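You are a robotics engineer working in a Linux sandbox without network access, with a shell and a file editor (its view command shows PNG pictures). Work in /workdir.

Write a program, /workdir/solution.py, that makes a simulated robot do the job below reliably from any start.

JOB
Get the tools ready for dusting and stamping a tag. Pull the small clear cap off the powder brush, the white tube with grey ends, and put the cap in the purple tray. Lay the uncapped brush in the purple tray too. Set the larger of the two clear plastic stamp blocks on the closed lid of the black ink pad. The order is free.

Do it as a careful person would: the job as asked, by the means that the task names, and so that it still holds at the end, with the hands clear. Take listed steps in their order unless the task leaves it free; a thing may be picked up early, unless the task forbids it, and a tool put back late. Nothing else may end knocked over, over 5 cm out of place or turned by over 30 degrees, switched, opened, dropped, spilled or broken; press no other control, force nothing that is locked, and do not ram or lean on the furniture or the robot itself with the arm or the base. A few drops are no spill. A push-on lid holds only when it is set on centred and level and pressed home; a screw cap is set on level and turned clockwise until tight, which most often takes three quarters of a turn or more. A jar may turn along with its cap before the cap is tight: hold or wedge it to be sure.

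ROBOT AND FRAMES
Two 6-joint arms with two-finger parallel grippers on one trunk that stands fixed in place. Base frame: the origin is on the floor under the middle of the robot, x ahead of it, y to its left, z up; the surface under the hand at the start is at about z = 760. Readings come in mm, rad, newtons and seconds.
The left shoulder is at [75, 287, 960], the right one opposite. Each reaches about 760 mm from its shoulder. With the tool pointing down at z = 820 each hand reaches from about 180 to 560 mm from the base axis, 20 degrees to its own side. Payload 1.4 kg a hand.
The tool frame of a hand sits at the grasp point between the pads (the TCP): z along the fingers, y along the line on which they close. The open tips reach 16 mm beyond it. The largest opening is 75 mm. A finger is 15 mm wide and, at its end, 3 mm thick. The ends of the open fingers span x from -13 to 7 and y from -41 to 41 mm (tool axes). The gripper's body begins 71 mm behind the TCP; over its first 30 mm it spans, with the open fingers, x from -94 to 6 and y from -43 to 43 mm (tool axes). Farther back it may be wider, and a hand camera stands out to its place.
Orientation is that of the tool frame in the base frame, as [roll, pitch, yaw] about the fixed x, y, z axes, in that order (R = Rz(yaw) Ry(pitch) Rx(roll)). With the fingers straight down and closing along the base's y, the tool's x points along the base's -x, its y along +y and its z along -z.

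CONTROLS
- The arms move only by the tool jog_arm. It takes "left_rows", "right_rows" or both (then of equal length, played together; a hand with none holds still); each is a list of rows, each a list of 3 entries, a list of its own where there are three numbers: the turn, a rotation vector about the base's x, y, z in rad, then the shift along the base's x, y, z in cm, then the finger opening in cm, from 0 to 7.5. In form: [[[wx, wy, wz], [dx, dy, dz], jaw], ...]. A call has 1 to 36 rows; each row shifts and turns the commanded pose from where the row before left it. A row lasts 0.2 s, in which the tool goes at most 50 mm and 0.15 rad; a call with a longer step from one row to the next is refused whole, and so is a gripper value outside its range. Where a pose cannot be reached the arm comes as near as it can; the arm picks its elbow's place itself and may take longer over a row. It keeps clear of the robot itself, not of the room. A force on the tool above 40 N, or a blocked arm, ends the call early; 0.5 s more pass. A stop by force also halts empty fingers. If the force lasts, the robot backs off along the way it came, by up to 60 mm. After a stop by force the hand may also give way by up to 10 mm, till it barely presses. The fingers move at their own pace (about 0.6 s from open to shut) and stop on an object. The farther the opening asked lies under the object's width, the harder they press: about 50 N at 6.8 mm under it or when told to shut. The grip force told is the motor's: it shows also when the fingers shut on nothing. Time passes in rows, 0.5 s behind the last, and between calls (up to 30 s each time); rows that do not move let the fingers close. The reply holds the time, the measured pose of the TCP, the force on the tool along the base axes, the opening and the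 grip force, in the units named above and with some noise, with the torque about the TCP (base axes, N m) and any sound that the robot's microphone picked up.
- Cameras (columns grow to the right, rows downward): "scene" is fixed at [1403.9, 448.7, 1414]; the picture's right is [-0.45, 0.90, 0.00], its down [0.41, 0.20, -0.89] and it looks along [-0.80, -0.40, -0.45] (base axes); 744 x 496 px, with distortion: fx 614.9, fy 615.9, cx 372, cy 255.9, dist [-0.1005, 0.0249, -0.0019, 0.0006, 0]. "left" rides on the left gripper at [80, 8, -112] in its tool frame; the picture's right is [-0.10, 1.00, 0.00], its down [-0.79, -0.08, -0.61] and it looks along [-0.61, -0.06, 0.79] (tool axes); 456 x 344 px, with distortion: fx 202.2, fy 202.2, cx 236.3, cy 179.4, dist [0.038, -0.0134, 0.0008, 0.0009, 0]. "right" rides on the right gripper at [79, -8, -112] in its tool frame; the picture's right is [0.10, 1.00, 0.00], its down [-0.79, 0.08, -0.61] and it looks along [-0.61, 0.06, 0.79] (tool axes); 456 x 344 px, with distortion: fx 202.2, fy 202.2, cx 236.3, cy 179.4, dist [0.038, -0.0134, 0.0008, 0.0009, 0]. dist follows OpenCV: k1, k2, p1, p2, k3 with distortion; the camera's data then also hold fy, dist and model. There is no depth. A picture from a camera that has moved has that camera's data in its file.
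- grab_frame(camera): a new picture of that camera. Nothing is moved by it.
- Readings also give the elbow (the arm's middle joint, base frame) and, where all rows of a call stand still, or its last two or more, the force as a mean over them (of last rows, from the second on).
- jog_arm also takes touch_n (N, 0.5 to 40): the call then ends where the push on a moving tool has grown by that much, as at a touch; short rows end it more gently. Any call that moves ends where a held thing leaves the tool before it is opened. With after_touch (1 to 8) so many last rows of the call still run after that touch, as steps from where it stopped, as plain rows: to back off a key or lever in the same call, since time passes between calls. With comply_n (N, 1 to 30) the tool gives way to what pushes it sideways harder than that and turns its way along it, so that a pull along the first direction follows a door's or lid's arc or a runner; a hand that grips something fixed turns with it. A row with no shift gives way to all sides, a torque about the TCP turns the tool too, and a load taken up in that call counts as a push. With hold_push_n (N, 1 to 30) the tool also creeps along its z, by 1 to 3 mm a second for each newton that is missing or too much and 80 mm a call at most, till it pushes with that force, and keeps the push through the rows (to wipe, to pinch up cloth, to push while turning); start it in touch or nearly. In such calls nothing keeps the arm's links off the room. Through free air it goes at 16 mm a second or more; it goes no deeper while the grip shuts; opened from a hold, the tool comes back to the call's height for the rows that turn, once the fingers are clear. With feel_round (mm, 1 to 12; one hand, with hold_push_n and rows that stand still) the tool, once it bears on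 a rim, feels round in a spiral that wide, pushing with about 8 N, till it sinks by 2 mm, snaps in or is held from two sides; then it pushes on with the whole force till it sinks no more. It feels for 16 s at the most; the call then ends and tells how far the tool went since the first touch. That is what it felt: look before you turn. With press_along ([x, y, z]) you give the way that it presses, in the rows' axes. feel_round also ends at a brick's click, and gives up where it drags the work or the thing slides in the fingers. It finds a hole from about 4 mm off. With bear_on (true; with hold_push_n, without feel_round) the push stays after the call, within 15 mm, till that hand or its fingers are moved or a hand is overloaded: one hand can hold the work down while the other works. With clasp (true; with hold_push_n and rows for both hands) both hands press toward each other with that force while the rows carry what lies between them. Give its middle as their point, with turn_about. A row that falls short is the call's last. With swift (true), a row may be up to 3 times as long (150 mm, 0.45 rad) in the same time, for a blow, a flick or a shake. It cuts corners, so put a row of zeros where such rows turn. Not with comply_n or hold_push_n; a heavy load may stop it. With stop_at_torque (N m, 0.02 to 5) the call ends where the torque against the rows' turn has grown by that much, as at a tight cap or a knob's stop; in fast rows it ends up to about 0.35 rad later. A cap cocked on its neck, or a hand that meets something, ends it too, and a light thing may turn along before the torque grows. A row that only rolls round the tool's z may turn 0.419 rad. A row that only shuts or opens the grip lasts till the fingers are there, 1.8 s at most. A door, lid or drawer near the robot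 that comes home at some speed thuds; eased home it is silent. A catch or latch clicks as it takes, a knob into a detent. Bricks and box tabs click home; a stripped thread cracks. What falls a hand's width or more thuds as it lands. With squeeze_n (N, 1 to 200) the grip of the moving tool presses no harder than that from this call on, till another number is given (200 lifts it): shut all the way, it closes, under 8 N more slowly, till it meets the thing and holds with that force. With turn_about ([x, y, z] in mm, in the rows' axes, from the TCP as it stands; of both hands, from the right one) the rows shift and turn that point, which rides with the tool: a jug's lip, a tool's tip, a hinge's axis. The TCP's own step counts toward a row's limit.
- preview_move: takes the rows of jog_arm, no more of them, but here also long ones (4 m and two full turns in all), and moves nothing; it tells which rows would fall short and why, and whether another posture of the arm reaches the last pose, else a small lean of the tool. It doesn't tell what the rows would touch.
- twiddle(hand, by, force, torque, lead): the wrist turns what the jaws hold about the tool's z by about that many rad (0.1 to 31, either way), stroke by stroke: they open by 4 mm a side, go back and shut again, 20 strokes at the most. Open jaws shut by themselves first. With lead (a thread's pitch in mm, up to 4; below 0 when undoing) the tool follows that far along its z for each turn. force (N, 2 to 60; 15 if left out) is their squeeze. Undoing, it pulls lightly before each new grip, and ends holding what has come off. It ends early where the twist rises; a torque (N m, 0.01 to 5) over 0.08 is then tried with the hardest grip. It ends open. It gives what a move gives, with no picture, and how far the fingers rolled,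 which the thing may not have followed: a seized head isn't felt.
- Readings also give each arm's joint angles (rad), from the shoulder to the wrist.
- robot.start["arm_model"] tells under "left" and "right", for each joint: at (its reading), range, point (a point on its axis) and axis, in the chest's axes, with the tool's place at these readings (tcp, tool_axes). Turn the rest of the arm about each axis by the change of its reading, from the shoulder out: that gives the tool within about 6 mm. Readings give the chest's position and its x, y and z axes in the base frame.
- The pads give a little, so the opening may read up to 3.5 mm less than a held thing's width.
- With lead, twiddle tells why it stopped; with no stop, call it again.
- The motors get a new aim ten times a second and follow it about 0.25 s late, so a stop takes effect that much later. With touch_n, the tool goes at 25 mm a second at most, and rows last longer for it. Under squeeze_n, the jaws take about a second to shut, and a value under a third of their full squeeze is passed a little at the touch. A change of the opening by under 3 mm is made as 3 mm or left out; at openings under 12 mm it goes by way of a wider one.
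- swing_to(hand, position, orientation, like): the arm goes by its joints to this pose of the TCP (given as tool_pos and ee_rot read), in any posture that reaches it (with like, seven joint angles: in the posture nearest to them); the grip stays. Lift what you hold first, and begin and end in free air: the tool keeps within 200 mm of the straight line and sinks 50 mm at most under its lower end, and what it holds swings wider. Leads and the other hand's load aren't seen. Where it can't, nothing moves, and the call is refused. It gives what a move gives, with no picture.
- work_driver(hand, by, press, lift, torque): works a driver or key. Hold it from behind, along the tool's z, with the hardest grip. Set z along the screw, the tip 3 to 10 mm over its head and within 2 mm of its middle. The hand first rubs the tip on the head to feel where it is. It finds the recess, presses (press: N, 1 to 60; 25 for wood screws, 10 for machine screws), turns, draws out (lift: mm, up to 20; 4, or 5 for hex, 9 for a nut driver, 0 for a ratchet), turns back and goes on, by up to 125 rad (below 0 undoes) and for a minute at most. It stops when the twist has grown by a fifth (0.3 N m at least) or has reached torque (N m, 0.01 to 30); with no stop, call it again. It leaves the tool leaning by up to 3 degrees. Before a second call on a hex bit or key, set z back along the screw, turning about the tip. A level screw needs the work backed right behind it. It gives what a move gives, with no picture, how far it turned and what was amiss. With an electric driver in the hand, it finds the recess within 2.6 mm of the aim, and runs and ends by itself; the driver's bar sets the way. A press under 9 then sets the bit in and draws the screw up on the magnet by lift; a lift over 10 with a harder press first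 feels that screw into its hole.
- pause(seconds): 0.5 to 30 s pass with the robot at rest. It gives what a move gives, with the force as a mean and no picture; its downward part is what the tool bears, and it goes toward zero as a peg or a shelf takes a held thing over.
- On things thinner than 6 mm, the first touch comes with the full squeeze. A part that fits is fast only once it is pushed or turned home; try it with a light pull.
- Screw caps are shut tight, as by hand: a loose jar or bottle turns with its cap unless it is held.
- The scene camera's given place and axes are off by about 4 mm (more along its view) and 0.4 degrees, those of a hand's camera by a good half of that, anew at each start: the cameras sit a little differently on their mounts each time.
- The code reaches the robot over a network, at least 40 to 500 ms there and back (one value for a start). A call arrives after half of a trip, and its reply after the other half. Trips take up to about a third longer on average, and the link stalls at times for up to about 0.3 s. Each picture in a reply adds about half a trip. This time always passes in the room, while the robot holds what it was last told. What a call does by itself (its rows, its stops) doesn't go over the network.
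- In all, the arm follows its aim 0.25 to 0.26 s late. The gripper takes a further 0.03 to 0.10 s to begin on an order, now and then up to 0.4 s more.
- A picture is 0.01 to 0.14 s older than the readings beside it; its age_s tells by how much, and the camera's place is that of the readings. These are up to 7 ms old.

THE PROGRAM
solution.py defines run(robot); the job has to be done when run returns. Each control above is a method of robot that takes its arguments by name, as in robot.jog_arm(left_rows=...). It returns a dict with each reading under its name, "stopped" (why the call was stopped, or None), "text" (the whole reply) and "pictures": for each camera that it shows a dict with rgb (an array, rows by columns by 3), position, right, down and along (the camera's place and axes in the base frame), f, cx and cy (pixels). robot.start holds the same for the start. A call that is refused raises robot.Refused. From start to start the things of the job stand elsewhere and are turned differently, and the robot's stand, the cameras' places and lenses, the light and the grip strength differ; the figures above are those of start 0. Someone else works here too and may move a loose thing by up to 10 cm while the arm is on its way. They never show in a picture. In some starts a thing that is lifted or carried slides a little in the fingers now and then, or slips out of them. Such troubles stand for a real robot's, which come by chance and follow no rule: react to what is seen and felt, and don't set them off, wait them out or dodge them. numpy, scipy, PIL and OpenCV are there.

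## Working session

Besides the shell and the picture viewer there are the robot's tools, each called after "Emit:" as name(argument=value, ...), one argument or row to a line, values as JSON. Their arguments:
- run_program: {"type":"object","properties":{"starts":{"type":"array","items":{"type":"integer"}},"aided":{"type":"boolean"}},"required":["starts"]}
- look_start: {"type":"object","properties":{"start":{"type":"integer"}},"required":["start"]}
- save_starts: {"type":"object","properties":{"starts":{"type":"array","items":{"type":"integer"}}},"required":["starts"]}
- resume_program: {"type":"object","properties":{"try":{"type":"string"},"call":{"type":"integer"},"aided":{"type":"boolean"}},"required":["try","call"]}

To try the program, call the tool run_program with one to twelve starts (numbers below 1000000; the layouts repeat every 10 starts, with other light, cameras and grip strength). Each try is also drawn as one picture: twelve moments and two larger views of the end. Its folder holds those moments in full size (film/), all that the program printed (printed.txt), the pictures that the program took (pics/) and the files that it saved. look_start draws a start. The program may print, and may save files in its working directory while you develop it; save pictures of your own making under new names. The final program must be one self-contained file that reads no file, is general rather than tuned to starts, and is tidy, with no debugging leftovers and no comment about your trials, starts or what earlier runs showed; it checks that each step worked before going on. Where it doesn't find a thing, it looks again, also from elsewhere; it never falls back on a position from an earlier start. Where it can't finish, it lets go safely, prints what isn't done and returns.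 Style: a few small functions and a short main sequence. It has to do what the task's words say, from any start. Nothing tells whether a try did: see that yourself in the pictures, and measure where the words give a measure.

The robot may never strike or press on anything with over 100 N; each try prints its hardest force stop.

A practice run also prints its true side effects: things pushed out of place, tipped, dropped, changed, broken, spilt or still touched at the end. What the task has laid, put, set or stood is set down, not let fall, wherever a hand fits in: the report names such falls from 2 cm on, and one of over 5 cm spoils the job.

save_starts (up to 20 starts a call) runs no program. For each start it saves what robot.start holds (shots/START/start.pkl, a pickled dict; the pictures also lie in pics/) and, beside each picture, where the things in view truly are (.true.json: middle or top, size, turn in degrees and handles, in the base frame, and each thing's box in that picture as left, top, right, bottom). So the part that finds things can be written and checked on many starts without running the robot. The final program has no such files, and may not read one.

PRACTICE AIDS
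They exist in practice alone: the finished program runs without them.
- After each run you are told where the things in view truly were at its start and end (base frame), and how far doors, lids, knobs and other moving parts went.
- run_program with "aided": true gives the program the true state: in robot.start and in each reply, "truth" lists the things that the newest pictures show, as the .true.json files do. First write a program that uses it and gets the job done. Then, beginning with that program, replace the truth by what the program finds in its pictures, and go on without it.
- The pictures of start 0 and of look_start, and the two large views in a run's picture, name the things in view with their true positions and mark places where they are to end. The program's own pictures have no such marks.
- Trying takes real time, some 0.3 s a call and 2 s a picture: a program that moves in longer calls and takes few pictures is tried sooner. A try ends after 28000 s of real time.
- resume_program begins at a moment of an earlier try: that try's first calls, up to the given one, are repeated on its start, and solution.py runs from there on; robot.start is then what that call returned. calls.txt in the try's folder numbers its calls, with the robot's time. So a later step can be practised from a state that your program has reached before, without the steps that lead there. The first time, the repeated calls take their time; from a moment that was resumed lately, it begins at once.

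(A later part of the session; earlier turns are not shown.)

View /workdir/tmp/m0.png

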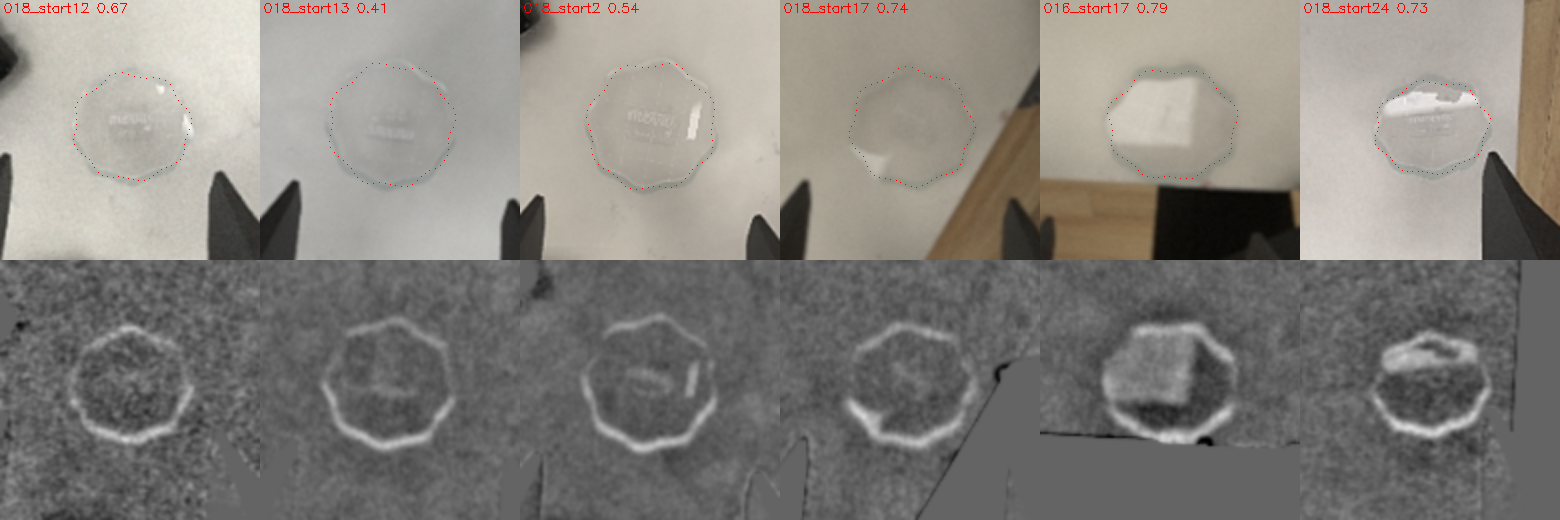

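```bash
cd /workdir && cp -r src src_v3 && wc -l src/* && cat src/a_geo.py src/b_vis.py
```

```text
   64 src/a_geo.py
  296 src/b_vis.py
  157 src/c_arm.py
  385 src/d_job.py
   59 src/z_dev.py
  961 total
"""Uncap the powder brush, lay cap and brush in the tray, and set the large stamp on the ink pad.

Lengths are in mm and poses are 4 x 4 matrices in the base frame. A hand's readings are off by
degrees, so a hand always works from the pose in which its own camera has just seen the thing.
"""
from collections import namedtuple
from itertools import product

import cv2
import numpy as np
from numpy.linalg import inv, norm
from scipy.optimize import least_squares
from scipy.spatial import ConvexHull
from scipy.spatial.transform import Rotation

TABLE = 760.0
X, Y, Z = np.eye(3)
DEG = np.pi / 180


class Setback(Exception):
    """A step did not work; it may be tried again."""


# ---------------------------------------------------------------- geometry

def frame(place=(0, 0, 0), turn=(0, 0, 0)):
    pose = np.eye(4)
    pose[:3, :3] = Rotation.from_rotvec(turn).as_matrix()
    pose[:3, 3] = place
    return pose


def apply(pose, points):
    return points @ pose[:3, :3].T + pose[:3, 3]


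def nudged(pose, shift=(0, 0, 0), turn=(0, 0, 0)):
    """The pose shifted along the base's axes and turned about its own origin."""
    result = frame(turn=turn) @ pose
    result[:3, 3] = pose[:3, 3] + shift
    return result


def difference(start, end):
    """The shift and the turn that take one pose to another."""
    return end[:3, 3] - start[:3, 3], Rotation.from_matrix(end[:3, :3] @ start[:3, :3].T).as_rotvec()


def heading(angle):
    return np.stack([np.cos(angle), np.sin(angle), np.zeros_like(angle)], axis=-1)


def bearing(vector):
    return np.arctan2(vector[1], vector[0])


def unit(vectors):
    return vectors / norm(vectors, axis=-1, keepdims=True)


def ramp(value, low, high):
    return np.clip((value - low) / (high - low), 0, 1)


# ---------------------------------------------------------------- seeing

CELL = 2.5
GRID = np.stack(np.meshgrid(np.arange(130, 860, CELL), np.arange(-480, 480, CELL), [0.0]), axis=-1)[:, :, 0]

# Doubt about a pose: mm along and degrees about the base's x, y and z.
FROM_AFAR, FROM_HAND, SEEN_BEFORE = (30, 30, 0.5, 0.5, 0.5, 15), (30, 30, 8, 3, 3, 15), (10, 10, 3, 1.5, 1.5, 4)
IN_HAND, IN_AIR = (6, 6, 4, 4, 4, 4), (15, 15, 15, 4, 4, 4)
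Sighting = namedtuple("Sighting", "pose support")
Edge = namedtuple("Edge", "points outward contrast weight")


class Picture:
    """A camera's picture, as colour cues measured against the white of the table."""

    def __init__(self, data, sight=np.inf, slack=FROM_AFAR):
        self.data, self.sight, self.slack = data, sight, slack
        self.eye = np.asarray(data["position"], float)
        self.axes = np.array([data["right"], data["down"], data["along"]], float)
        rgb = cv2.GaussianBlur(data["rgb"].astype(np.float32), (0, 0), 0.7)
        top = self.sample(rgb, self.project(GRID + TABLE * Z)).reshape(-1, 3)
        pale = top.min(axis=1)
        self.rgb = rgb / np.median(top[pale >= np.percentile(pale[pale > 0], 85)], axis=0)
        red, green, blue = np.log(self.rgb + 0.03).transpose(2, 0, 1)
        self.shade, self.light = np.sqrt(self.rgb), self.rgb.mean(axis=2)
        self.log_light = np.log(self.light + 0.03)
        tint = (green + blue) / 2 - red
        plain = ramp(abs(blue - green), 0.09, 0.05) * ramp(self.light, 0.25, 0.35)
        self.dark = ramp(self.light, 0.45, 0.25)
        self.purple = ramp(blue - green, 0.1, 0.35) * ramp(red - green, -0.05, 0.03) * ramp(blue - green, 0.9, 0.7)
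        self.white = plain * ramp(abs(tint), 0.07, 0.035)
        self.grey = ramp(abs(blue - green), 0.09, 0.05) * ramp(tint, 0.02, 0.06) * ramp(tint, 0.22, 0.14) \
            * ramp(self.light, 0.15, 0.25)
        table = cv2.erode(plain * ramp(abs(tint), 0.12, 0.08), np.ones((3, 3)))
        usual = cv2.blur(tint * table, (41, 41)) / (cv2.blur(table, (41, 41)) + 1e-3)
        self.glass = np.clip((tint - usual) / 0.03, -1, 1.5) * table

    def project(self, points):
        """Pixels of base-frame points; what lies far outside the view lands outside the picture."""
        d = self.data
        k1, k2, p1, p2, k3 = d["dist"]
        x, y, depth = np.moveaxis((points - self.eye) @ self.axes.T, -1, 0)
        x, y = x / np.maximum(depth, 1), y / np.maximum(depth, 1)
        r = np.minimum(x * x + y * y, 2.5)
        gain = 1 + k1 * r + k2 * r ** 2 + k3 * r ** 3
        dx, dy = 2 * p1 * x * y + p2 * (r + 2 * x * x), p1 * (r + 2 * y * y) + 2 * p2 * x * y
        near = r < 2.5
        return np.stack([d["cx"] + d["f"] * (x * gain + dx * near), d["cy"] + d["fy"] * (y * gain + dy * near)], -1)

    @staticmethod
    def sample(image, pixels):
        return cv2.remap(image, np.clip(pixels, -9, 9999).astype(np.float32), None, cv2.INTER_LINEAR)

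    def shows(self, pixels):
        rows, columns = self.light.shape
        return ((pixels > 3) & (pixels < [columns - 4, rows - 4])).all(axis=-1)


def rounded_box(length, width, radius, z):
    corners = heading(np.linspace(0, 90 * DEG, 5)) * radius + [length / 2 - radius, width / 2 - radius, z]
    return np.concatenate([corners * [i, j, 1] for i in (1, -1) for j in (1, -1)])


def ring(along, radius, count=32):
    return heading(np.arange(count) * 2 * np.pi / count)[:, [2, 0, 1]] * radius + along * X


def silhouette(cloud, eye):
    """Points on a convex body's outline as seen from the eye, and the outward directions there."""
    view = unit(cloud.mean(axis=0) - eye)
    sideways = np.linalg.svd(view[None])[2][1:]
    corners = cloud[ConvexHull((cloud - eye) @ sideways.T / ((cloud - eye) @ view)[:, None]).vertices]
    sides = np.roll(corners, -1, axis=0) - corners
    ends = np.r_[0, np.cumsum(norm(np.cross(sides, view), axis=1))]
    index, share = np.divmod(np.interp(np.arange(1, ends[-1], 3.0), ends, np.arange(len(ends))), 1)
    index = index.astype(int)
    points = corners[index] + share[:, None] * sides[index]
    outward = unit(np.cross(sides[index], points - eye))
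    return points, outward * np.sign(np.sum(outward * (points - cloud.mean(axis=0)), axis=1))[:, None]


def box(u, v, length, width):
    return lambda x, y: (abs(x - u) <= length / 2) & (abs(y - v) <= width / 2)


def arc(radius, width, middle=0.0, span=360.0):
    return lambda x, y: (abs(np.hypot(x, y) - radius) <= width / 2) & \
        (np.cos(np.arctan2(y, x) - middle * DEG) >= np.cos(span / 2 * DEG))


class Pad:
    name, height, period, room, top = "ink pad", 8.5, 180, (125, 95), 8.5
    cloud = np.r_[rounded_box(94, 65, 3, 8), rounded_box(92, 63, 3, -8.5)]

    def likeness(self, mean):
        flanks = [box(0, 58, 70, 12), box(0, -58, 70, 12), box(70, 0, 12, 45), box(-70, 0, 12, 45)]
        bright = np.sort([1 - mean("dark", flank) for flank in flanks], axis=0)
        return ramp(mean("dark", box(0, 0, 90, 60)), 0.4, 1) * bright[1] * (0.5 + 0.5 * bright[0]) \
            * ramp(mean("white", arc(80, 16)), 0.1, 0.5)

    def edges(self, eye):
        return [Edge(*silhouette(self.cloud, eye), self.rim, 30)]

    def rim(self, picture, across):
        return (np.minimum(across(picture.light, 1.5), 0.8) - across(picture.light, -1.5)) / 0.3


class Tray:
    name, height, period, room, floor = "tray", 14.0, 180, (190, 140), -11.0
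    cloud = np.r_[rounded_box(160, 110, 14, 6), rounded_box(144, 94, 8, -14)]

    def likeness(self, mean):
        halves = [mean("purple", box(u, 0, 78, 106)) for u in (-39, 39)]
        return np.minimum(*halves) * (1 - mean("purple", box(0, 0, 260, 200)))

    def edges(self, eye):
        return [Edge(*silhouette(self.cloud, eye), self.rim, 30)]

    def rim(self, picture, across):
        blue = picture.rgb[..., 2] - picture.rgb[..., 1]
        return (across(blue, -1.5) - across(blue, 1.5)) / 0.12 * ramp(across(picture.purple, -2.5), 0, 0.5)


class Stamp:
    """Its wall has eight scallops; its y runs through two of the hollows."""
    name, height, period, room, radius = "large stamp", 6.5, 45, (90, 90), 31.2
    tilt, opening, squeeze, widths = 0, 75, 25, (54, 68)

    def likeness(self, mean):
        outside = mean("glass", arc(52, 10))
        walls = np.sort([mean("glass", arc(30.5, 8, middle, 60)) - outside for middle in range(0, 360, 60)], axis=0)
        return ramp(walls[1:4].mean(axis=0), 0, 1) * ramp(walls.mean(axis=0) - mean("glass", arc(0, 26)), -0.1, 0.3) \
            * ramp(mean("white", arc(0, 40)), 0.5, 0.9)

    def edges(self, eye):
        angles = np.arange(64) * 2 * np.pi / 64
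        return [Edge(heading(angles) * (self.radius - 1.5 * np.cos(8 * angles))[:, None], heading(angles), self.wall, 30)]

    def wall(self, picture, across):
        near = [across(picture.glass, offset) for offset in (-1.5, 0, 1.5)]
        return 2 * (sum(near) / 3 - (across(picture.glass, -5) + across(picture.glass, 5)) / 2)


class Brush:
    """Its x runs from the grey base to the bristles."""
    name, height, period, room = "brush", 16.0, 360, (170, 65)
    tilt, opening, squeeze, widths = 4 * DEG, 58, 40, (24, 38)
    along, radius = (-65.5, -63, -58, -45, -30, -15, 0, 20, 36.5), (13, 16.5, 18.2, 18.2, 17.6, 16.6, 15.4, 13.6, 12.2)
    cloud = np.concatenate(list(map(ring, along, radius)))

    def likeness(self, mean):
        base, neck = box(-56, 0, 14, 22), box(47, 0, 16, 12)
        rear, front = box(-34, 0, 14, 22), box(24, 0, 16, 12)
        flanks = sum(mean("log_light", box(-5, v, 60, 8), 0) for v in (-19, 19)) / 2
        step = lambda light, dark: ramp(mean("log_light", light, 8) - mean("log_light", dark, 8), 0.05, 0.5)
        return mean("grey", base, 8) * mean("white", box(-5, 0, 70, 16), 8) * step(rear, base) \
            * np.sqrt(step(front, neck) * ramp(mean("log_light", box(-5, 0, 60, 12), 8) - flanks, -0.1, 0.3))

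    def edges(self, eye):
        points, outward = silhouette(self.cloud, eye)
        base, tube, side = points[:, 0] < -45, abs(points[:, 0] + 5) < 39, points @ np.cross(X, eye) > 0
        parts = (base, self.outline), (tube & side, self.flank), (tube & ~side, self.flank)
        edges = [Edge(points[part], outward[part], contrast, 8) for part, contrast in parts]
        for band in ring(-45, 17.9, 48), ring(36.5, 12.2, 48):
            facing = np.sum(unit(band * [0, 1, 1]) * unit(eye - band), axis=1)
            band = band[facing > facing.max() / 3]
            edges.append(Edge(band, unit(band * X), self.band, 8))
        return [edge for edge in edges if len(edge.points) > 2]

    def outline(self, picture, across):
        return norm(across(picture.shade, 1.5) - across(picture.shade, -1.5), axis=-1) / 0.12

    flank = outline

    def band(self, picture, across):
        return (across(picture.log_light, -1.5) - across(picture.log_light, 1.5)) / 0.25


class OfferedBrush(Brush):
    """The brush as the other hand sees it, in front of the dark fingers that hold it."""

    def flank(self, picture, across):
        return (across(picture.shade, -1.5) - across(picture.shade, 1.5)).mean(axis=-1) / 0.07


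class Cap:
    name, height, period, room = "cap", 14.0, 15, (50, 50)
    tilt, opening, squeeze, widths = 0, 58, 30, (15, 31)


PAD, TRAY, STAMP, BRUSH, CAP = Pad(), Tray(), Stamp(), Brush(), Cap()


def guesses(picture, thing, count=4):
    """Resting poses at which the table, seen from above, looks most like the thing."""
    x, y = np.meshgrid(*[np.arange(-52, 53) * CELL] * 2)
    views = {}

    def score(yaw):
        def mean(cue, region, rise=0):
            if (cue, rise) not in views:
                pixels = picture.project(GRID + (TABLE + thing.height + rise) * Z)
                views[cue, rise] = picture.sample(getattr(picture, cue), pixels)
            kernel = region(x * np.cos(yaw) + y * np.sin(yaw), y * np.cos(yaw) - x * np.sin(yaw))
            return cv2.filter2D(views[cue, rise], -1, kernel / kernel.sum(), borderType=cv2.BORDER_CONSTANT)
        return thing.likeness(mean)

    found = []
    for yaw in np.arange(0, thing.period, 8 if thing is BRUSH else 15) * DEG:
        scores = np.nan_to_num(score(yaw)) * (norm(GRID + TABLE * Z - picture.eye, axis=2) < picture.sight)
        cell = np.unravel_index(scores.argmax(), scores.shape)
        found.append((scores[cell], frame(GRID[cell] + (TABLE + thing.height) * Z, yaw * Z)))
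    return sorted(found, key=lambda item: -item[0])[:count]


def trace(picture, pose, edge, reach):
    """Where the picture shows a model edge: pixels, the directions across it, and how clear it is there."""
    pixels = picture.project(apply(pose, edge.points))
    normals = unit(picture.project(apply(pose, edge.points + edge.outward)) - pixels)
    steps = np.arange(-reach, reach, 0.25)
    line = lambda offset: pixels[:, None] + (steps[:, None] + offset) * normals[:, None]
    contrast = edge.contrast(picture, lambda image, offset: picture.sample(image, line(offset)))
    best = np.argmax(contrast * np.exp(-0.5 * (steps / reach) ** 2), axis=1)
    found = pixels + steps[best, None] * normals
    return found, normals, ramp(contrast[np.arange(len(best)), best], 0.2, 1) * picture.shows(found)


def fit(picture, thing, guess, slack):
    """Fit the thing's edges to the picture; slack is the guess's doubt in mm and degrees."""
    slack = np.array(slack) * [1, 1, 1, DEG, DEG, DEG]
    pixels_per_mm = picture.data["f"] / norm(guess[:3, 3] - picture.eye)
    change = np.zeros(6)
    posed = lambda c: nudged(guess, c[:3] * slack[:3], c[3:] * slack[3:])
    for reach in np.maximum(np.array([12, 7, 4, 2.5, 2, 2]) * pixels_per_mm, 2.5):
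        edges = thing.edges(apply(inv(posed(change)), picture.eye))
        found, normals, clear = map(np.concatenate, zip(*[trace(picture, posed(change), e, reach) for e in edges]))
        points = np.concatenate([edge.points for edge in edges])
        trust = clear * np.concatenate([np.full(len(e.points), np.sqrt(e.weight / len(e.points))) for e in edges])
        miss = lambda c: np.sum((picture.project(apply(posed(c), points)) - found) * normals, axis=1)
        change = least_squares(lambda c: np.r_[trust * np.arcsinh(miss(c) / (0.3 + reach / 8)), c], change, max_nfev=12).x
    hits = np.split(clear * (abs(miss(change)) < 1.2), np.cumsum([len(edge.points) for edge in edges])[:-1])
    return Sighting(posed(change), np.mean([np.sqrt(part.mean()) for part in hits]) ** 2)


def refit(picture, thing, guess, slack, spread):
    """Slide the thing's edges over the picture by up to spread mm, and fit it from the best places."""
    sight = unit(guess[:3, 3] - picture.eye)
    steps = np.arange(-spread, spread + 1, 2.0)
    shifts = (steps[:, None, None] * picture.axes[0] + steps[:, None] * picture.axes[1]).reshape(-1, 3)
    starts = []
    for farther, twist in product(steps[len(steps) // 2 % 5::5], (-6 * DEG, 0, 6 * DEG)):
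        pose = nudged(guess, farther * sight, twist * sight)
        scores = 0
        for edge in thing.edges(apply(inv(pose), picture.eye)):
            line = lambda offset: picture.project(shifts[:, None] + apply(pose, edge.points + offset * edge.outward)[::2])
            contrast = edge.contrast(picture, lambda image, offset: picture.sample(image, line(offset)))
            scores += np.sqrt(np.clip(contrast, 0, 1).mean(axis=1))
        starts.append((scores.max(), nudged(pose, shifts[scores.argmax()])))
    starts.sort(key=lambda start: -start[0])
    return max((fit(picture, thing, pose, slack) for _, pose in starts[:5]), key=lambda seen: seen.support)


def search(picture, thing, expected=None, slack=FROM_HAND):
    """The thing's pose in the picture, or None; less proof is asked where it is expected."""
    found = []
    if expected is not None:
        seen = fit(picture, thing, expected, slack)
        if seen.support > 0.75:
            return seen.pose
        for seen in seen, refit(picture, thing, expected, slack, 30):
            found.append((seen.support + (0.3 if norm(difference(expected, seen.pose)[0]) < 6 else 0.1), seen.pose))
    for likeness, guess in guesses(picture, thing):
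        seen = fit(picture, thing, guess, picture.slack)
        found.append((seen.support * ramp(likeness, -0.2, 0.3), seen.pose))
    merit, pose = max(found, key=lambda item: item[0])
    return pose if merit > 0.55 else None


def stamp_on_lid(picture, pad):
    """Whether the stamp's wall shows as a pale ring on the black lid."""
    cells = np.stack(np.meshgrid(np.arange(-45, 46), np.arange(-30, 31), [PAD.top + STAMP.height]), axis=-1)[:, :, 0]
    view = picture.sample(picture.light, picture.project(apply(pad, cells)))
    gloss = cv2.morphologyEx(view, cv2.MORPH_OPEN, np.ones((15, 15)))
    lid = cv2.erode(np.float32(gloss < 0.35), np.ones((9, 9)))
    pale = (view > gloss + 0.07) * lid
    wall = np.float32(arc(STAMP.radius, 2)(*np.mgrid[-35:36, -35:36]))
    count = lambda image: cv2.filter2D(image, -1, wall / wall.sum(), borderType=cv2.BORDER_CONSTANT)
    share = count(pale) / np.maximum(count(lid), 0.4) * box(0, 0, 56, 32)(cells[..., 0], cells[..., 1])
    return share.max() > 0.8


def brush_in_tray(brush, tray):
    """Whether both ends of the brush lie inside the tray's rim."""
    ends = apply(inv(tray) @ brush, np.array([-60 * X, 50 * X]))
    return (abs(ends) < (78, 45, 20)).all()
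```

```bash
cd /workdir && cat src/c_arm.py src/z_dev.py build.sh
```

```text
# ---------------------------------------------------------------- moving

DOWN = frame(turn=np.pi * X)
FRICTION = np.array([0.18, 0.65, 0.38, 0.25, 0.18, 0.3]) * DEG
OPEN = 75.0


def raised(pose, height):
    """A tool pose higher up, and drawn back along its lean."""
    return nudged(pose, height * (Z - 0.5 * pose[:3, 2] * [1, 1, 0]))


class Hand:
    """One arm with its gripper and camera."""

    def __init__(self, robot, side):
        self.robot, self.side = robot, side
        self.sign = 1 if side == "left" else -1
        self.shoulder = np.array([60, 300 * self.sign, 960.0])
        self.home = frame((270, 380 * self.sign, 950), np.pi * Z) @ DOWN
        self.jaw, self.heard = OPEN, ""
        self.load, self.held, self.barred = None, None, []
        self.read(robot.start)
        self.command = self.pose

    def read(self, reply):
        self.pose = frame(reply[self.side + "_tool_pos"])
        self.pose[:3, :3] = Rotation.from_euler("xyz", reply[self.side + "_ee_rot"]).as_matrix()
        self.width = reply[self.side + "_width"]
        self.heard += "".join(line for line in reply["text"].splitlines() if line.startswith("heard"))

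    def joints(self, pose):
        """Joint angles for a tool pose, and the distance from shoulder to wrist that it asks for."""
        x, _, z, place = pose[:3].T
        wrist = place - 166.3 * z - 44 * x - self.shoulder
        out, side = heading(bearing(wrist)), heading(bearing(wrist) + np.pi / 2)
        pitch = np.arctan2(-z[2], z @ out)
        far, high = wrist @ out - 20 - 74 * np.cos(pitch), wrist[2] + 74 * np.sin(pitch)
        span = np.hypot(far, high)
        corner = lambda a, b: np.arccos(np.clip((a * a + span * span - b * b) / (2 * a * span), -1, 1))
        upper = np.arctan2(high, far) + corner(264, 252.2)
        fore = np.arctan2(high, far) - corner(252.2, 264) - 0.2402
        level = -np.sin(pitch) * out - np.cos(pitch) * Z
        roll = np.arctan2(x @ np.cross(z, level), x @ level)
        return np.array([bearing(wrist), np.pi / 2 - upper, upper - fore, pitch + fore, np.arcsin(z @ side), roll]), span

    def pose_at(self, q):
        return frame(self.shoulder, q[0] * Z) @ frame(20 * X, q[1] * Y) @ frame(264 * Z, (q[2] - np.pi / 2) * Y) \
            @ frame((245, 0, 60), q[3] * Y) @ frame(74 * X, q[4] * Z) @ frame(turn=q[5] * X) \
            @ frame((166.3, 0, -44), np.pi / 2 * Y)

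    def strain(self, pose):
        """How near a pose comes to the arm's limits: 0 is easy, 1 is the end of the range."""
        q, span = self.joints(pose)
        return max(ramp(span, 470, 514), ramp(span, 200, 140), ramp(abs(q[3]), 1.25, 1.53),
                   ramp(abs(q[4]), 1.1, 1.5), ramp(abs(q[5]), 1.6, 2.05))

    def refuse(self, pose):
        """Give up a pose that the arm cannot take, and remember it."""
        self.barred.append(pose)
        raise Setback(f"the {self.side} hand cannot reach there")

    def play(self, poses, **options):
        """Send tool poses, a row each."""
        rows = []
        for shift, turn in map(difference, [self.command] + poses, poses):
            count = int(max(norm(shift) / 45, norm(turn) / 0.14)) + 1
            rows += [[(turn / count).tolist(), (shift / count / 10).tolist(), self.jaw / 10]] * count
        for first in range(0, len(rows), 36):
            reply = self.robot.jog_arm(**{self.side + "_rows": rows[first:first + 36]}, **options)
            self.read(reply)
            if reply["stopped"]:
                self.command = self.pose
                raise Setback(f"the {self.side} hand {reply['stopped']}")
            if "out of reach" in reply["text"]:
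                self.command = self.pose
                self.refuse(poses[-1])
        self.command = poses[-1]

    def follow(self, path):
        """Follow tool poses, leading each joint by its friction."""
        now = self.joints(self.pose)[0]
        lead = self.joints(self.command)[0] - now
        poses = []
        for pose in path:
            q = self.joints(pose)[0]
            way = np.clip((q - now) / (0.1 * DEG), -1, 1)
            lead = way * np.clip(np.sign(way) * lead, FRICTION, 4 * FRICTION)
            poses.append(self.pose_at(q + lead))
            now = q
        self.play(poses)

    def move(self, goal, step=20.0, within=None):
        """Go straight to a pose, in steps of some mm; with a tolerance, correct by the readings."""
        for _ in range(4 if within else 1):
            shift, turn = difference(self.pose, goal)
            count = int(max(norm(shift) / step, norm(turn) / 0.08)) + 1
            self.follow([nudged(self.pose, shift * s, turn * s) for s in np.arange(1, count + 1) / count])
            if within and norm(difference(self.pose, goal)[0]) < within:
                break

    def travel(self, goal):
        """Go to a far pose by the joints, without sagging on the way."""
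        if self.strain(goal) >= 1:
            self.refuse(goal)
        start, end = self.joints(self.pose)[0], self.joints(goal)[0]
        count = int(max(norm(difference(self.pose, goal)[0]) / 25, norm(end - start) / 0.08)) + 2
        shares = np.arange(1, count + 1) / count
        path = [self.pose_at(start + (end - start) * s) for s in shares]
        for pose, share in zip(path, shares):
            pose[2, 3] = max(pose[2, 3], self.pose[2, 3] + (goal[2, 3] - self.pose[2, 3]) * share)
        self.follow(path)

    def touch_down(self, goal, doubt):
        """Sink to a pose and on past it, by the doubt at most, until the readings stop following."""
        self.move(nudged(goal, doubt * Z), step=8)
        for height in np.arange(doubt - 3, -doubt - 1, -3):
            before = self.pose[2, 3]
            self.move(nudged(goal, height * Z))
            if before - self.pose[2, 3] < 1.2 and self.pose[2, 3] - goal[2, 3] > height + 2.5:
                return

    def ease_off(self):
        """Stop pressing down; a hand that leans makes room for its lower finger."""
        self.play([nudged(self.pose, (3 + 10 * abs(self.pose[2, 1])) * Z)])

    def grip(self, thing, pose):
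        """Shut on a thing that lies at this pose, and check by the opening that it is held."""
        self.load, self.held, self.jaw = thing, inv(self.pose) @ pose, 0.0
        self.play([self.command] * 3, squeeze_n=thing.squeeze)
        if not self.holds():
            raise Setback(f"the {self.side} hand missed the {thing.name}")

    def holds(self):
        self.read(self.robot.pause(seconds=0.5))
        return self.load.widths[0] < self.width < self.load.widths[1]

    def open(self, width=OPEN):
        self.load, self.jaw = None, min(width, OPEN)
        self.play([self.command] * 2)

    def withdraw(self):
        """Rise clear of the table, if the hand is down there."""
        if self.pose[2, 3] < TABLE + 70:
            self.move(nudged(self.pose, 35 * Z), step=10, within=8)
            self.move(raised(self.pose, 30))

    def park(self):
        self.withdraw()
        if not self.load:
            self.jaw = OPEN
        if norm(difference(self.pose, self.home)[0]) > 30:
            self.travel(self.home)

    def picture(self):
        return Picture(self.robot.grab_frame(camera=self.side)["pictures"][self.side], 480, FROM_HAND)


# ---- dev logging
import pickle, time, traceback
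_bit = brush_in_tray
def brush_in_tray(b, t): note('ends', apply(inv(t) @ b, np.array([-60 * X, 50 * X])).round().tolist()); return _bit(b, t)
LOG, NOTES = [], []
_init, _fit, _run, _search, _refit = Picture.__init__, fit, run, search, refit
def where(): return "/".join(f.name for f in traceback.extract_stack()[:-2] if f.name not in ("picture", "<module>", "run", "_run_code", "<lambda>", "attempt", "_run_module_as_main", "run_path", "_run_module_code", "play", "follow", "call"))
def note(*a): NOTES.append(f"[{LAST.get('n', 0)} t{LAST.get('clock', 0):.0f} p{len(LOG) - 1}] " + " ".join(map(str, a)))
def _pinit(self, data, *a):
    _init(self, data, *a); self.entry = dict(data=data, fits=[], result=[], tag=where(), truth=LAST.get("truth"), cam=LAST.get("cam"), hands=dict(POSES), call=LAST.get("n")); LOG.append(self.entry)
Picture.__init__ = _pinit
LAST, POSES = {}, {}
def fit(picture, thing, guess, *a, **k):
    s = _fit(picture, thing, guess, *a, **k); picture.entry["fits"].append((type(thing).__name__, guess, s.pose, s.support)); return s
def search(picture, thing, expected=None, slack=FROM_HAND):
    r = _search(picture, thing, expected, slack)
    sup = [f[3] for f in picture.entry["fits"] if f[2] is r]
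    picture.entry["result"].append((type(thing).__name__, expected, r, sup[0] if sup else 0))
    note("search", picture.entry["cam"], thing.name, None if r is None else r[:3, 3].round(0), "%.2f" % (sup[0] if sup else 0), "" if r is None or expected is None else difference(expected, r)[0].round(1))
    return r
def refit(picture, thing, guess, slack, spread):
    s = _refit(picture, thing, guess, slack, spread)
    if slack in (IN_HAND, IN_AIR):
        picture.entry["result"].append((type(thing).__name__, guess, s.pose, s.support))
        note("refit", picture.entry["cam"], thing.name, "%.2f" % s.support, difference(guess, s.pose)[0].round(1), "%.0f deg" % np.degrees(np.arccos(min(1, guess[:3, 0] @ s.pose[:3, 0]))))
    return s
_td, _grip, _sb = Hand.touch_down, Hand.grip, Setback.__init__
def _td2(self, goal, doubt):
    LAST["zs"] = []; _td(self, goal, doubt); note("touch", self.side, [(round(z[self.side][0] - goal[2, 3], 1), z[self.side][1]) for z in LAST.pop("zs")], "lag %.1f strain %.2f" % (self.pose[2, 3] - self.command[2, 3], self.strain(self.pose)), difference(goal, self.pose)[0].round(1))
def _grip2(self, thing, pose):
    note("pregrip", self.side, "lag", difference(self.command, self.pose)[0].round(1), "strain %.2f" % self.strain(self.pose), "pitch/roll", np.degrees(np.arcsin(self.pose[2, :2])).round(), "in tool", (inv(self.pose) @ pose)[:3, 3].round(1))
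    try: _grip(self, thing, pose)
    finally: note("grip", self.side, thing.name, self.width)
def _sb2(self, *a): _sb(self, *a); note("SETBACK", *a, where())
Hand.touch_down, Hand.grip, Setback.__init__ = _td2, _grip2, _sb2
class Spy:
    def __init__(self, robot): self.r = robot; self.Refused = robot.Refused; self.start = robot.start
    def __getattr__(self, name):
        def call(**k):
            r = getattr(self.r, name)(**k)
            LAST["n"] = LAST.get("n", 0) + 1
            if "clock" in r: LAST["clock"] = r["clock"]
            if name == "grab_frame": LAST.update(truth=r.get("truth"), cam=k["camera"])
            for h in ("left", "right"):
                if h + "_tool_pos" in r: POSES[h] = (r[h + "_tool_pos"], r[h + "_ee_rot"], r[h + "_width"])
            if "zs" in LAST: LAST["zs"].append({h: (r[h + "_tool_pos"][2], r[h + "_contact_force"][2]) for h in POSES})
            if r["stopped"]: note("STOP", name, r["stopped"][:200], where(), POSES)
            if "out of reach" in r["text"]: note("STOP short", [l for l in r["text"].split("\n") if "out of reach" in l], where())
            extra = [l for l in r["text"].split("\n") if "heard" in l or "sound" in l]
            if extra: note("SOUND", extra)
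            return r
        return call
def run(robot):
    np.set_printoptions(precision=2, suppress=True, linewidth=160, legacy="1.25")
    try: _run(Spy(robot))
    finally:
        pickle.dump(LOG, open("log.pkl", "wb")); open("notes.txt", "w").write("\n".join(NOTES) + "\n")
#!/bin/sh
cd /workdir; cat src/a_geo.py src/b_vis.py src/c_arm.py src/d_job.py > solution.py
[ "$1" = final ] || cat src/z_dev.py >> solution.py
python -m py_compile solution.py
```

```bash
cd /workdir && cat src/d_job.py
```

```text
# ---------------------------------------------------------------- planning

def resting(thing, pose):
    """The pose levelled and set on the table."""
    return frame([*pose[:2, 3], TABLE + thing.height], bearing(pose[:3, 0]) * Z)


def unrolled(pose, across):
    """The same axis of a round thing, with its y as near to a direction as can be."""
    return pose @ frame(turn=np.arctan2(across @ pose[:3, 2], across @ pose[:3, 1]) * X)


def spun(poses, axis, degrees):
    return [pose @ frame(turn=angle * DEG * axis) for pose in poses for angle in degrees]


def alike(thing, poses):
    """All the poses in which a thing would look and lie the same."""
    return spun(poses, X, range(-36, 37, 6)) if thing is BRUSH else spun(poses, Z, range(0, 360, thing.period))


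def lying(thing, place, degrees):
    """The poses of a thing at rest on a place, turned by these angles."""
    return [pose @ frame(thing.height * Z, thing.tilt * Y) for pose in spun([place], Z, degrees)]


def pinch(point, pitch, flip=0):
    """A grasp from above in a thing's frame: the point lies between the finger ends; pitch lowers the camera."""
    return frame(point, flip * DEG * Z) @ frame(turn=pitch * DEG * Y) @ DOWN @ frame((2, 0, -11))


BEYOND_REACH, CHEST_FRONT, CHEST_TOP = 100, 165, 850
HAND_CORNERS = np.array([(73, 0, -112), (-75, 42, -59), (-75, -42, -59), (-10, 42, -29), (-10, -42, -29)])
GRASPS = {STAMP: [pinch((0, 0, pitch / 10), pitch) for pitch in (0, 10, 20, 30)],
          BRUSH: [pinch((-12, 0, -4), pitch, flip) for flip in (0, 180) for pitch in range(0, 36, 7)],
          CAP: [pinch((0, 0, -2), pitch) for pitch in (0, 15, 30)]}
LOOKOUTS = [pinch((70, 0, 130), 30), pinch((160, 0, 140), 45)]
CAP_ON_BRUSH, CAP_PULL = frame(54.6 * X, 90 * DEG * Y), pinch((0, 0, 1), 30)


def crowding(tool):
    """From 0 to 1, how near the hand comes to the robot's chest, or its camera to looking past it."""
    x, _, z = apply(tool, HAND_CORNERS).T
    gap = np.hypot(np.maximum(x - CHEST_FRONT, 0), np.maximum(z - CHEST_TOP, 0)).min()
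    return max(ramp(gap, 60, 25), ramp(x[0] - CHEST_FRONT, 25, -15))


def effort(hand, tool):
    """The cost of a tool pose: strain, crowding, lean, and the turn to get there."""
    strain = max(hand.strain(tool), hand.strain(raised(tool, 70)))
    lean, turn = 4 * tool[2, 1] ** 2 + 0.5 * tool[2, 0] ** 2, norm(difference(hand.pose, tool)[1])
    barred = any(norm(shift) < 100 and norm(twist) < 12 * DEG for shift, twist in (difference(tool, pose) for pose in hand.barred))
    return 2 * strain ** 2 + 4 * crowding(tool) ** 2 + lean + 0.02 * turn + BEYOND_REACH * (barred or strain > 0.97)


def easiest(hand, poses, grasp):
    """The least effort with which a hand can have this grasp on a thing at one of the poses, and that tool pose."""
    return min(((effort(hand, pose @ grasp), pose @ grasp) for pose in poses), key=lambda option: option[0])


def planner(hand, thing, grasps, targets):
    """A function of the thing's pose: the least effort to carry it to a target, and the tool pose that picks it up."""
    onward = [easiest(hand, alike(thing, targets), grasp)[0] for grasp in grasps]

    def plan(pose):
        options = [easiest(hand, alike(thing, [pose]), grasp) for grasp in grasps]
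        return min(((cost + later, tool) for (cost, tool), later in zip(options, onward)), key=lambda option: option[0])
    return plan


def on_lid(pad):
    return lying(STAMP, pad @ frame(PAD.top * Z), range(0, 45, 9))


def in_corners(tray):
    """The cap's poses in the tray; it may lean toward the robot, for reach."""
    corners = [tray @ frame((u, v, TRAY.floor + CAP.height)) for u in (-50, 50) for v in (-26, 26)]
    return [nudged(corner, turn=-lean * DEG * Y) for corner in corners for lean in (0, 8, 16)]


def along_tray(tray, side):
    return lying(BRUSH, tray @ frame((0, 14 * side, TRAY.floor)), (0, 180))


# ---------------------------------------------------------------- the bench

class Bench:
    """The two hands, and where the things were last seen."""

    def __init__(self, robot):
        self.robot = robot
        self.hands = self.left, self.right = Hand(robot, "left"), Hand(robot, "right")
        self.places, self.lost = {}, set()
        self.bare, self.free_side = None, 1
        self.chance = np.random.default_rng(0)

    def note(self, thing, pose):
        """Remember where a thing is, in that one of its like poses which is nearest to the last."""
        last = self.places.get(thing, pose)
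        pose = max(spun([pose], Z, range(0, 360, thing.period)), key=lambda twin: twin[:3, 0] @ last[:3, 0])
        self.places[thing] = resting(thing, pose)
        self.lost.discard(thing)
        return pose

    def miss(self, thing, why):
        self.lost.add(thing)
        raise Setback(f"the {thing.name} is {why}")

    def overview(self):
        return Picture(self.robot.grab_frame(camera="scene")["pictures"]["scene"])

    def survey(self):
        """Find the things, and the bare table, from afar."""
        picture = self.overview()
        bare = picture.white.copy()
        for thing in STAMP, PAD, BRUSH, TRAY:
            pose = search(picture, thing)
            if pose is not None:
                self.note(thing, pose)
                cover = [picture.project(apply(pose, rounded_box(*thing.room, 20, z))) for z in (-thing.height, thing.height)]
                cv2.fillConvexPoly(bare, cv2.convexHull(np.concatenate(cover).astype(np.int32)), 1.0)
        self.bare = picture.sample(cv2.medianBlur(bare, 5), picture.project(GRID + TABLE * Z)) > 0.5

    def clear_spot(self, but):
        """A bare place on the table that is handy for both arms."""
        bare = self.bare.copy()
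        for thing in self.places.keys() - {but}:
            x, y, _ = np.moveaxis(apply(inv(self.places[thing]), GRID + TABLE * Z), -1, 0)
            bare &= ~box(0, 0, *thing.room)(x, y)
        room = cv2.distanceTransform(bare.astype(np.uint8), cv2.DIST_L2, 5) * CELL
        reach = np.max([norm(GRID - hand.shoulder * [1, 1, 0], axis=2) for hand in self.hands], axis=0)
        merit = np.minimum(room, 110) - 0.6 * np.maximum(reach - 500, 0)
        return frame(GRID[np.unravel_index(merit.argmax(), merit.shape)] + TABLE * Z)

    def views(self, hand, last):
        """Pictures of the table from one place after another: from afar, over the last place, then all around."""
        hand.park()
        yield self.overview()
        points = [hand.shoulder + far * heading(-hand.sign * angle * DEG) for far in (380, 560) for angle in (5, 30, 55)]
        if last is not None:
            points = sorted(points + [last[:3, 3]], key=lambda point: norm(point - last[:3, 3]))
        for point in points:
            ways = spun([frame([*point[:2], TABLE])], Z, self.chance.uniform(0, 360, 24))
            cost, tool = min((easiest(hand, ways, view) for view in LOOKOUTS), key=lambda option: option[0])
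            if cost < BEYOND_REACH:
                hand.travel(tool)
                yield hand.picture()

    def find(self, hand, thing):
        """Where the thing is. If it is lost, look for it; from afar only a new place is believed."""
        last = self.places.get(thing)
        if last is not None and thing not in self.lost:
            return last
        for picture in self.views(hand, last):
            pose = search(picture, thing)
            if pose is not None and (picture.slack is FROM_HAND or last is None or norm(difference(last, pose)[0]) > 25):
                return resting(thing, self.note(thing, pose))
        self.miss(thing, "nowhere to be seen")

    def see(self, hand, thing, expected, slack):
        """The thing's pose as the hand sees it from where it is."""
        pose = search(hand.picture(), thing, expected, slack)
        if pose is None:
            self.miss(thing, "not where it was")
        return self.note(thing, pose)

    def approach(self, hand, thing, choose, heights):
        """Come down over a thing, looking again at each height; choose gives the tool pose for the thing's pose."""
        pose = self.find(hand, thing)
        for _ in range(2):
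            hand.travel(raised(choose(pose), heights[0]))
            pose = self.see(hand, thing, pose, FROM_HAND)
            shift, turn = difference(hand.pose, raised(choose(pose), heights[0]))
            if norm(shift) < 30 and norm(turn) < 20 * DEG:
                break
        stance = inv(pose) @ choose(pose)
        for height in heights[1:]:
            hand.move(raised(pose @ stance, height), within=2.5)
            before, pose = pose, self.see(hand, thing, pose, SEEN_BEFORE)
            if norm(difference(before, pose)[0]) > 20:
                raise Setback(f"the {thing.name} has moved")
        if hand.strain(pose @ stance) >= 1:
            hand.refuse(pose @ stance)
        return pose, pose @ stance


# ---------------------------------------------------------------- handling

def check_grip(hand):
    """Make sure that the load is still held; for the brush, measure how it lies in the fingers now."""
    if not hand.holds():
        raise Setback(f"the {hand.load.name} has slipped away")
    if hand.load is BRUSH:
        seen = refit(hand.picture(), BRUSH, hand.pose @ hand.held, IN_HAND, 16)
        if seen.support > 0.45:
            hand.held = inv(hand.pose) @ seen.pose
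        hand.held = unrolled(hand.held, Y * np.sign(hand.held[1, 1]))


def pick(bench, hand, thing, plan):
    hand.open()
    pose, tool = bench.approach(hand, thing, lambda pose: plan(pose)[1], (75, 45, 25))
    hand.jaw = thing.opening
    hand.move(nudged(tool, 22 * Z), within=1.5)
    hand.move(tool, step=8, within=2.5)
    if hand.pose[2, 3] > tool[2, 3] + 2:
        hand.ease_off()
    hand.grip(thing, pose)
    hand.held[1, 3] = 0
    hand.move(nudged(hand.pose, 45 * Z), step=12)
    check_grip(hand)


def put(bench, hand, tool, doubt):
    """Set the load down with the tool at about this pose, and draw back."""
    hand.move(nudged(tool, 18 * Z), within=2)
    hand.touch_down(tool, doubt)
    bench.note(hand.load, hand.pose @ hand.held)
    hand.ease_off()
    hand.open(hand.width + 14)
    hand.withdraw()


def put_aside(bench, hand, later=lambda pose: 0):
    """Lay the load on bare table, turned so that the later effort is least."""
    check_grip(hand)
    thing = hand.load
    stance = lambda pose: easiest(hand, alike(thing, [pose]), inv(hand.held))
    options = lying(thing, bench.clear_spot(thing), range(0, thing.period, 15))
    tool = stance(min(options, key=lambda pose: stance(pose)[0] + later(pose)))[1]
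    hand.travel(raised(tool, 50))
    put(bench, hand, tool, 12)
    hand.park()


def pick_anyhow(bench, thing):
    """Pick up a thing that lies badly, with the free hand and the grasp that suit it best."""
    spots = lying(thing, bench.clear_spot(thing), range(0, thing.period, 30))
    options = [(hand, planner(hand, thing, GRASPS[thing], spots)) for hand in bench.hands if not hand.load]
    hand, plan = min(options, key=lambda option: option[1](bench.places[thing])[0])
    pick(bench, hand, thing, plan)


def fetch(bench, hand, thing, grasps, targets):
    """Get a thing into the hand, held so that it can be brought to one of the targets."""
    if hand.load is thing:
        return check_grip(hand)
    if hand.load:
        put_aside(bench, hand)
    plan = planner(hand, thing, grasps, targets)
    other = bench.left if hand is bench.right else bench.right
    if other.load is not thing:
        other.park()
        if plan(bench.find(hand, thing))[0] >= BEYOND_REACH:
            pick_anyhow(bench, thing)
    for holder in bench.hands:
        if holder.load is thing:
            put_aside(bench, holder, lambda pose: plan(pose)[0])
    pick(bench, hand, thing, plan)


def deliver(bench, hand, ground, berths, heights):
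    """Set the load on or in a thing, at the handiest of its berths; gives a picture of that, and the thing's pose."""
    choose = lambda pose: easiest(hand, alike(hand.load, berths(pose)), inv(hand.held))[1]
    pose, tool = bench.approach(hand, ground, choose, heights)
    put(bench, hand, tool, 6)
    picture = hand.picture()
    return picture, fit(picture, ground, pose, SEEN_BEFORE).pose


def at_cap(brush, back=0):
    """The tool pose that pinches the cap on the brush, or one some way back from it."""
    return brush @ CAP_ON_BRUSH @ CAP_PULL @ frame(-back * Z)


def offer_brush(bench):
    """Hold the brush out to the left hand, cap up, over bare table; gives its pose."""
    left, right = bench.hands
    poses = spun(spun([bench.clear_spot(BRUSH) @ frame(90 * Z)], Z, range(80, 150, 5)), Y, [-45])
    fetch(bench, right, BRUSH, GRASPS[BRUSH][:1], poses)
    brush = min(poses, key=lambda pose: norm([right.strain(pose @ inv(right.held)), left.strain(at_cap(pose)),
                                              left.strain(at_cap(pose, 80)), 0.3 * left.joints(at_cap(pose))[0][4]]))
    right.move(nudged(right.pose, 20 * Z))
    right.travel(brush @ inv(right.held))
    check_grip(right)
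    return right.pose @ right.held


def pull_cap(hand, brush):
    """Close in on the offered brush by sight, pinch its cap, and pull along the axis."""
    across = brush[:3, 1]
    for spread, back in (50, 40), (16, 15), (10, 0), (6, 0):
        seen = refit(hand.picture(), OfferedBrush(), brush, IN_AIR, spread)
        if seen.support < 0.55:
            raise Setback(f"the {hand.side} hand does not see the brush")
        brush = unrolled(seen.pose, across)
        hand.move(at_cap(brush, back), within=1.5)
    hand.grip(CAP, brush @ CAP_ON_BRUSH)
    hand.held = inv(CAP_PULL)
    hand.play([nudged(hand.command, far * brush[:3, 0]) for far in np.r_[3:25:3, 28:53:6]])
    check_grip(hand)


def regroup(bench):
    """Note what has left the fingers, and get the hands clear of the work."""
    for hand in bench.hands:
        if hand.load and not hand.holds():
            bench.note(hand.load, hand.pose @ hand.held)
            bench.lost.add(hand.load)
            hand.open(hand.width + 14)
        hand.withdraw()
        if not hand.load:
            hand.park()


# ---------------------------------------------------------------- the steps

def set_stamp(bench):
    hand = bench.right
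    fetch(bench, hand, STAMP, GRASPS[STAMP], on_lid(bench.find(hand, PAD)))
    if not stamp_on_lid(*deliver(bench, hand, PAD, on_lid, (30, 20))):
        bench.miss(STAMP, "not on the lid")


def uncap(bench):
    brush, hand = offer_brush(bench), bench.left
    hand.travel(nudged(at_cap(brush, 75), bench.chance.uniform(-8, 8, 3)))
    hand.heard = ""
    try:
        pull_cap(hand, brush)
    except Setback:
        if "pop" not in hand.heard:
            hand.open()
            hand.move(hand.pose @ frame(-50 * Z))
            raise


def stow_cap(bench):
    hand = bench.left
    fetch(bench, hand, CAP, GRASPS[CAP], in_corners(bench.find(hand, TRAY)))
    picture, tray = deliver(bench, hand, TRAY, in_corners, (55, 35))
    bench.free_side = -np.sign(apply(inv(tray), bench.places[CAP][:3, 3])[1])


def stow_brush(bench):
    hand = bench.left
    berths = lambda tray: along_tray(tray, bench.free_side)
    fetch(bench, hand, BRUSH, GRASPS[BRUSH], berths(bench.find(hand, TRAY)))
    picture, tray = deliver(bench, hand, TRAY, berths, (60, 38))
    brush = search(picture, BRUSH, bench.places[BRUSH])
    if brush is None or not brush_in_tray(brush, tray):
        bench.miss(BRUSH, "not in the tray")


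def free_hands(bench):
    for hand in bench.hands:
        if hand.load:
            put_aside(bench, hand)


def attempt(step, bench, aim, tries=6):
    """Take a step until it works; tells whether it did."""
    for _ in range(tries):
        try:
            regroup(bench)
            step(bench)
            return True
        except (Setback, bench.robot.Refused) as setback:
            print(f"Setback while trying to {aim}: {setback}")
    print(f"NOT DONE: {aim}")
    return False


def run(robot):
    bench = Bench(robot)
    attempt(Bench.survey, bench, "look over the table")
    attempt(set_stamp, bench, "set the large stamp on the ink pad")
    if attempt(uncap, bench, "pull the cap off the brush"):
        attempt(stow_cap, bench, "put the cap in the tray")
        attempt(stow_brush, bench, "lay the brush in the tray")
    else:
        print("NOT DONE: put the cap and the brush in the tray")
    attempt(free_hands, bench, "let go and stand clear")
```

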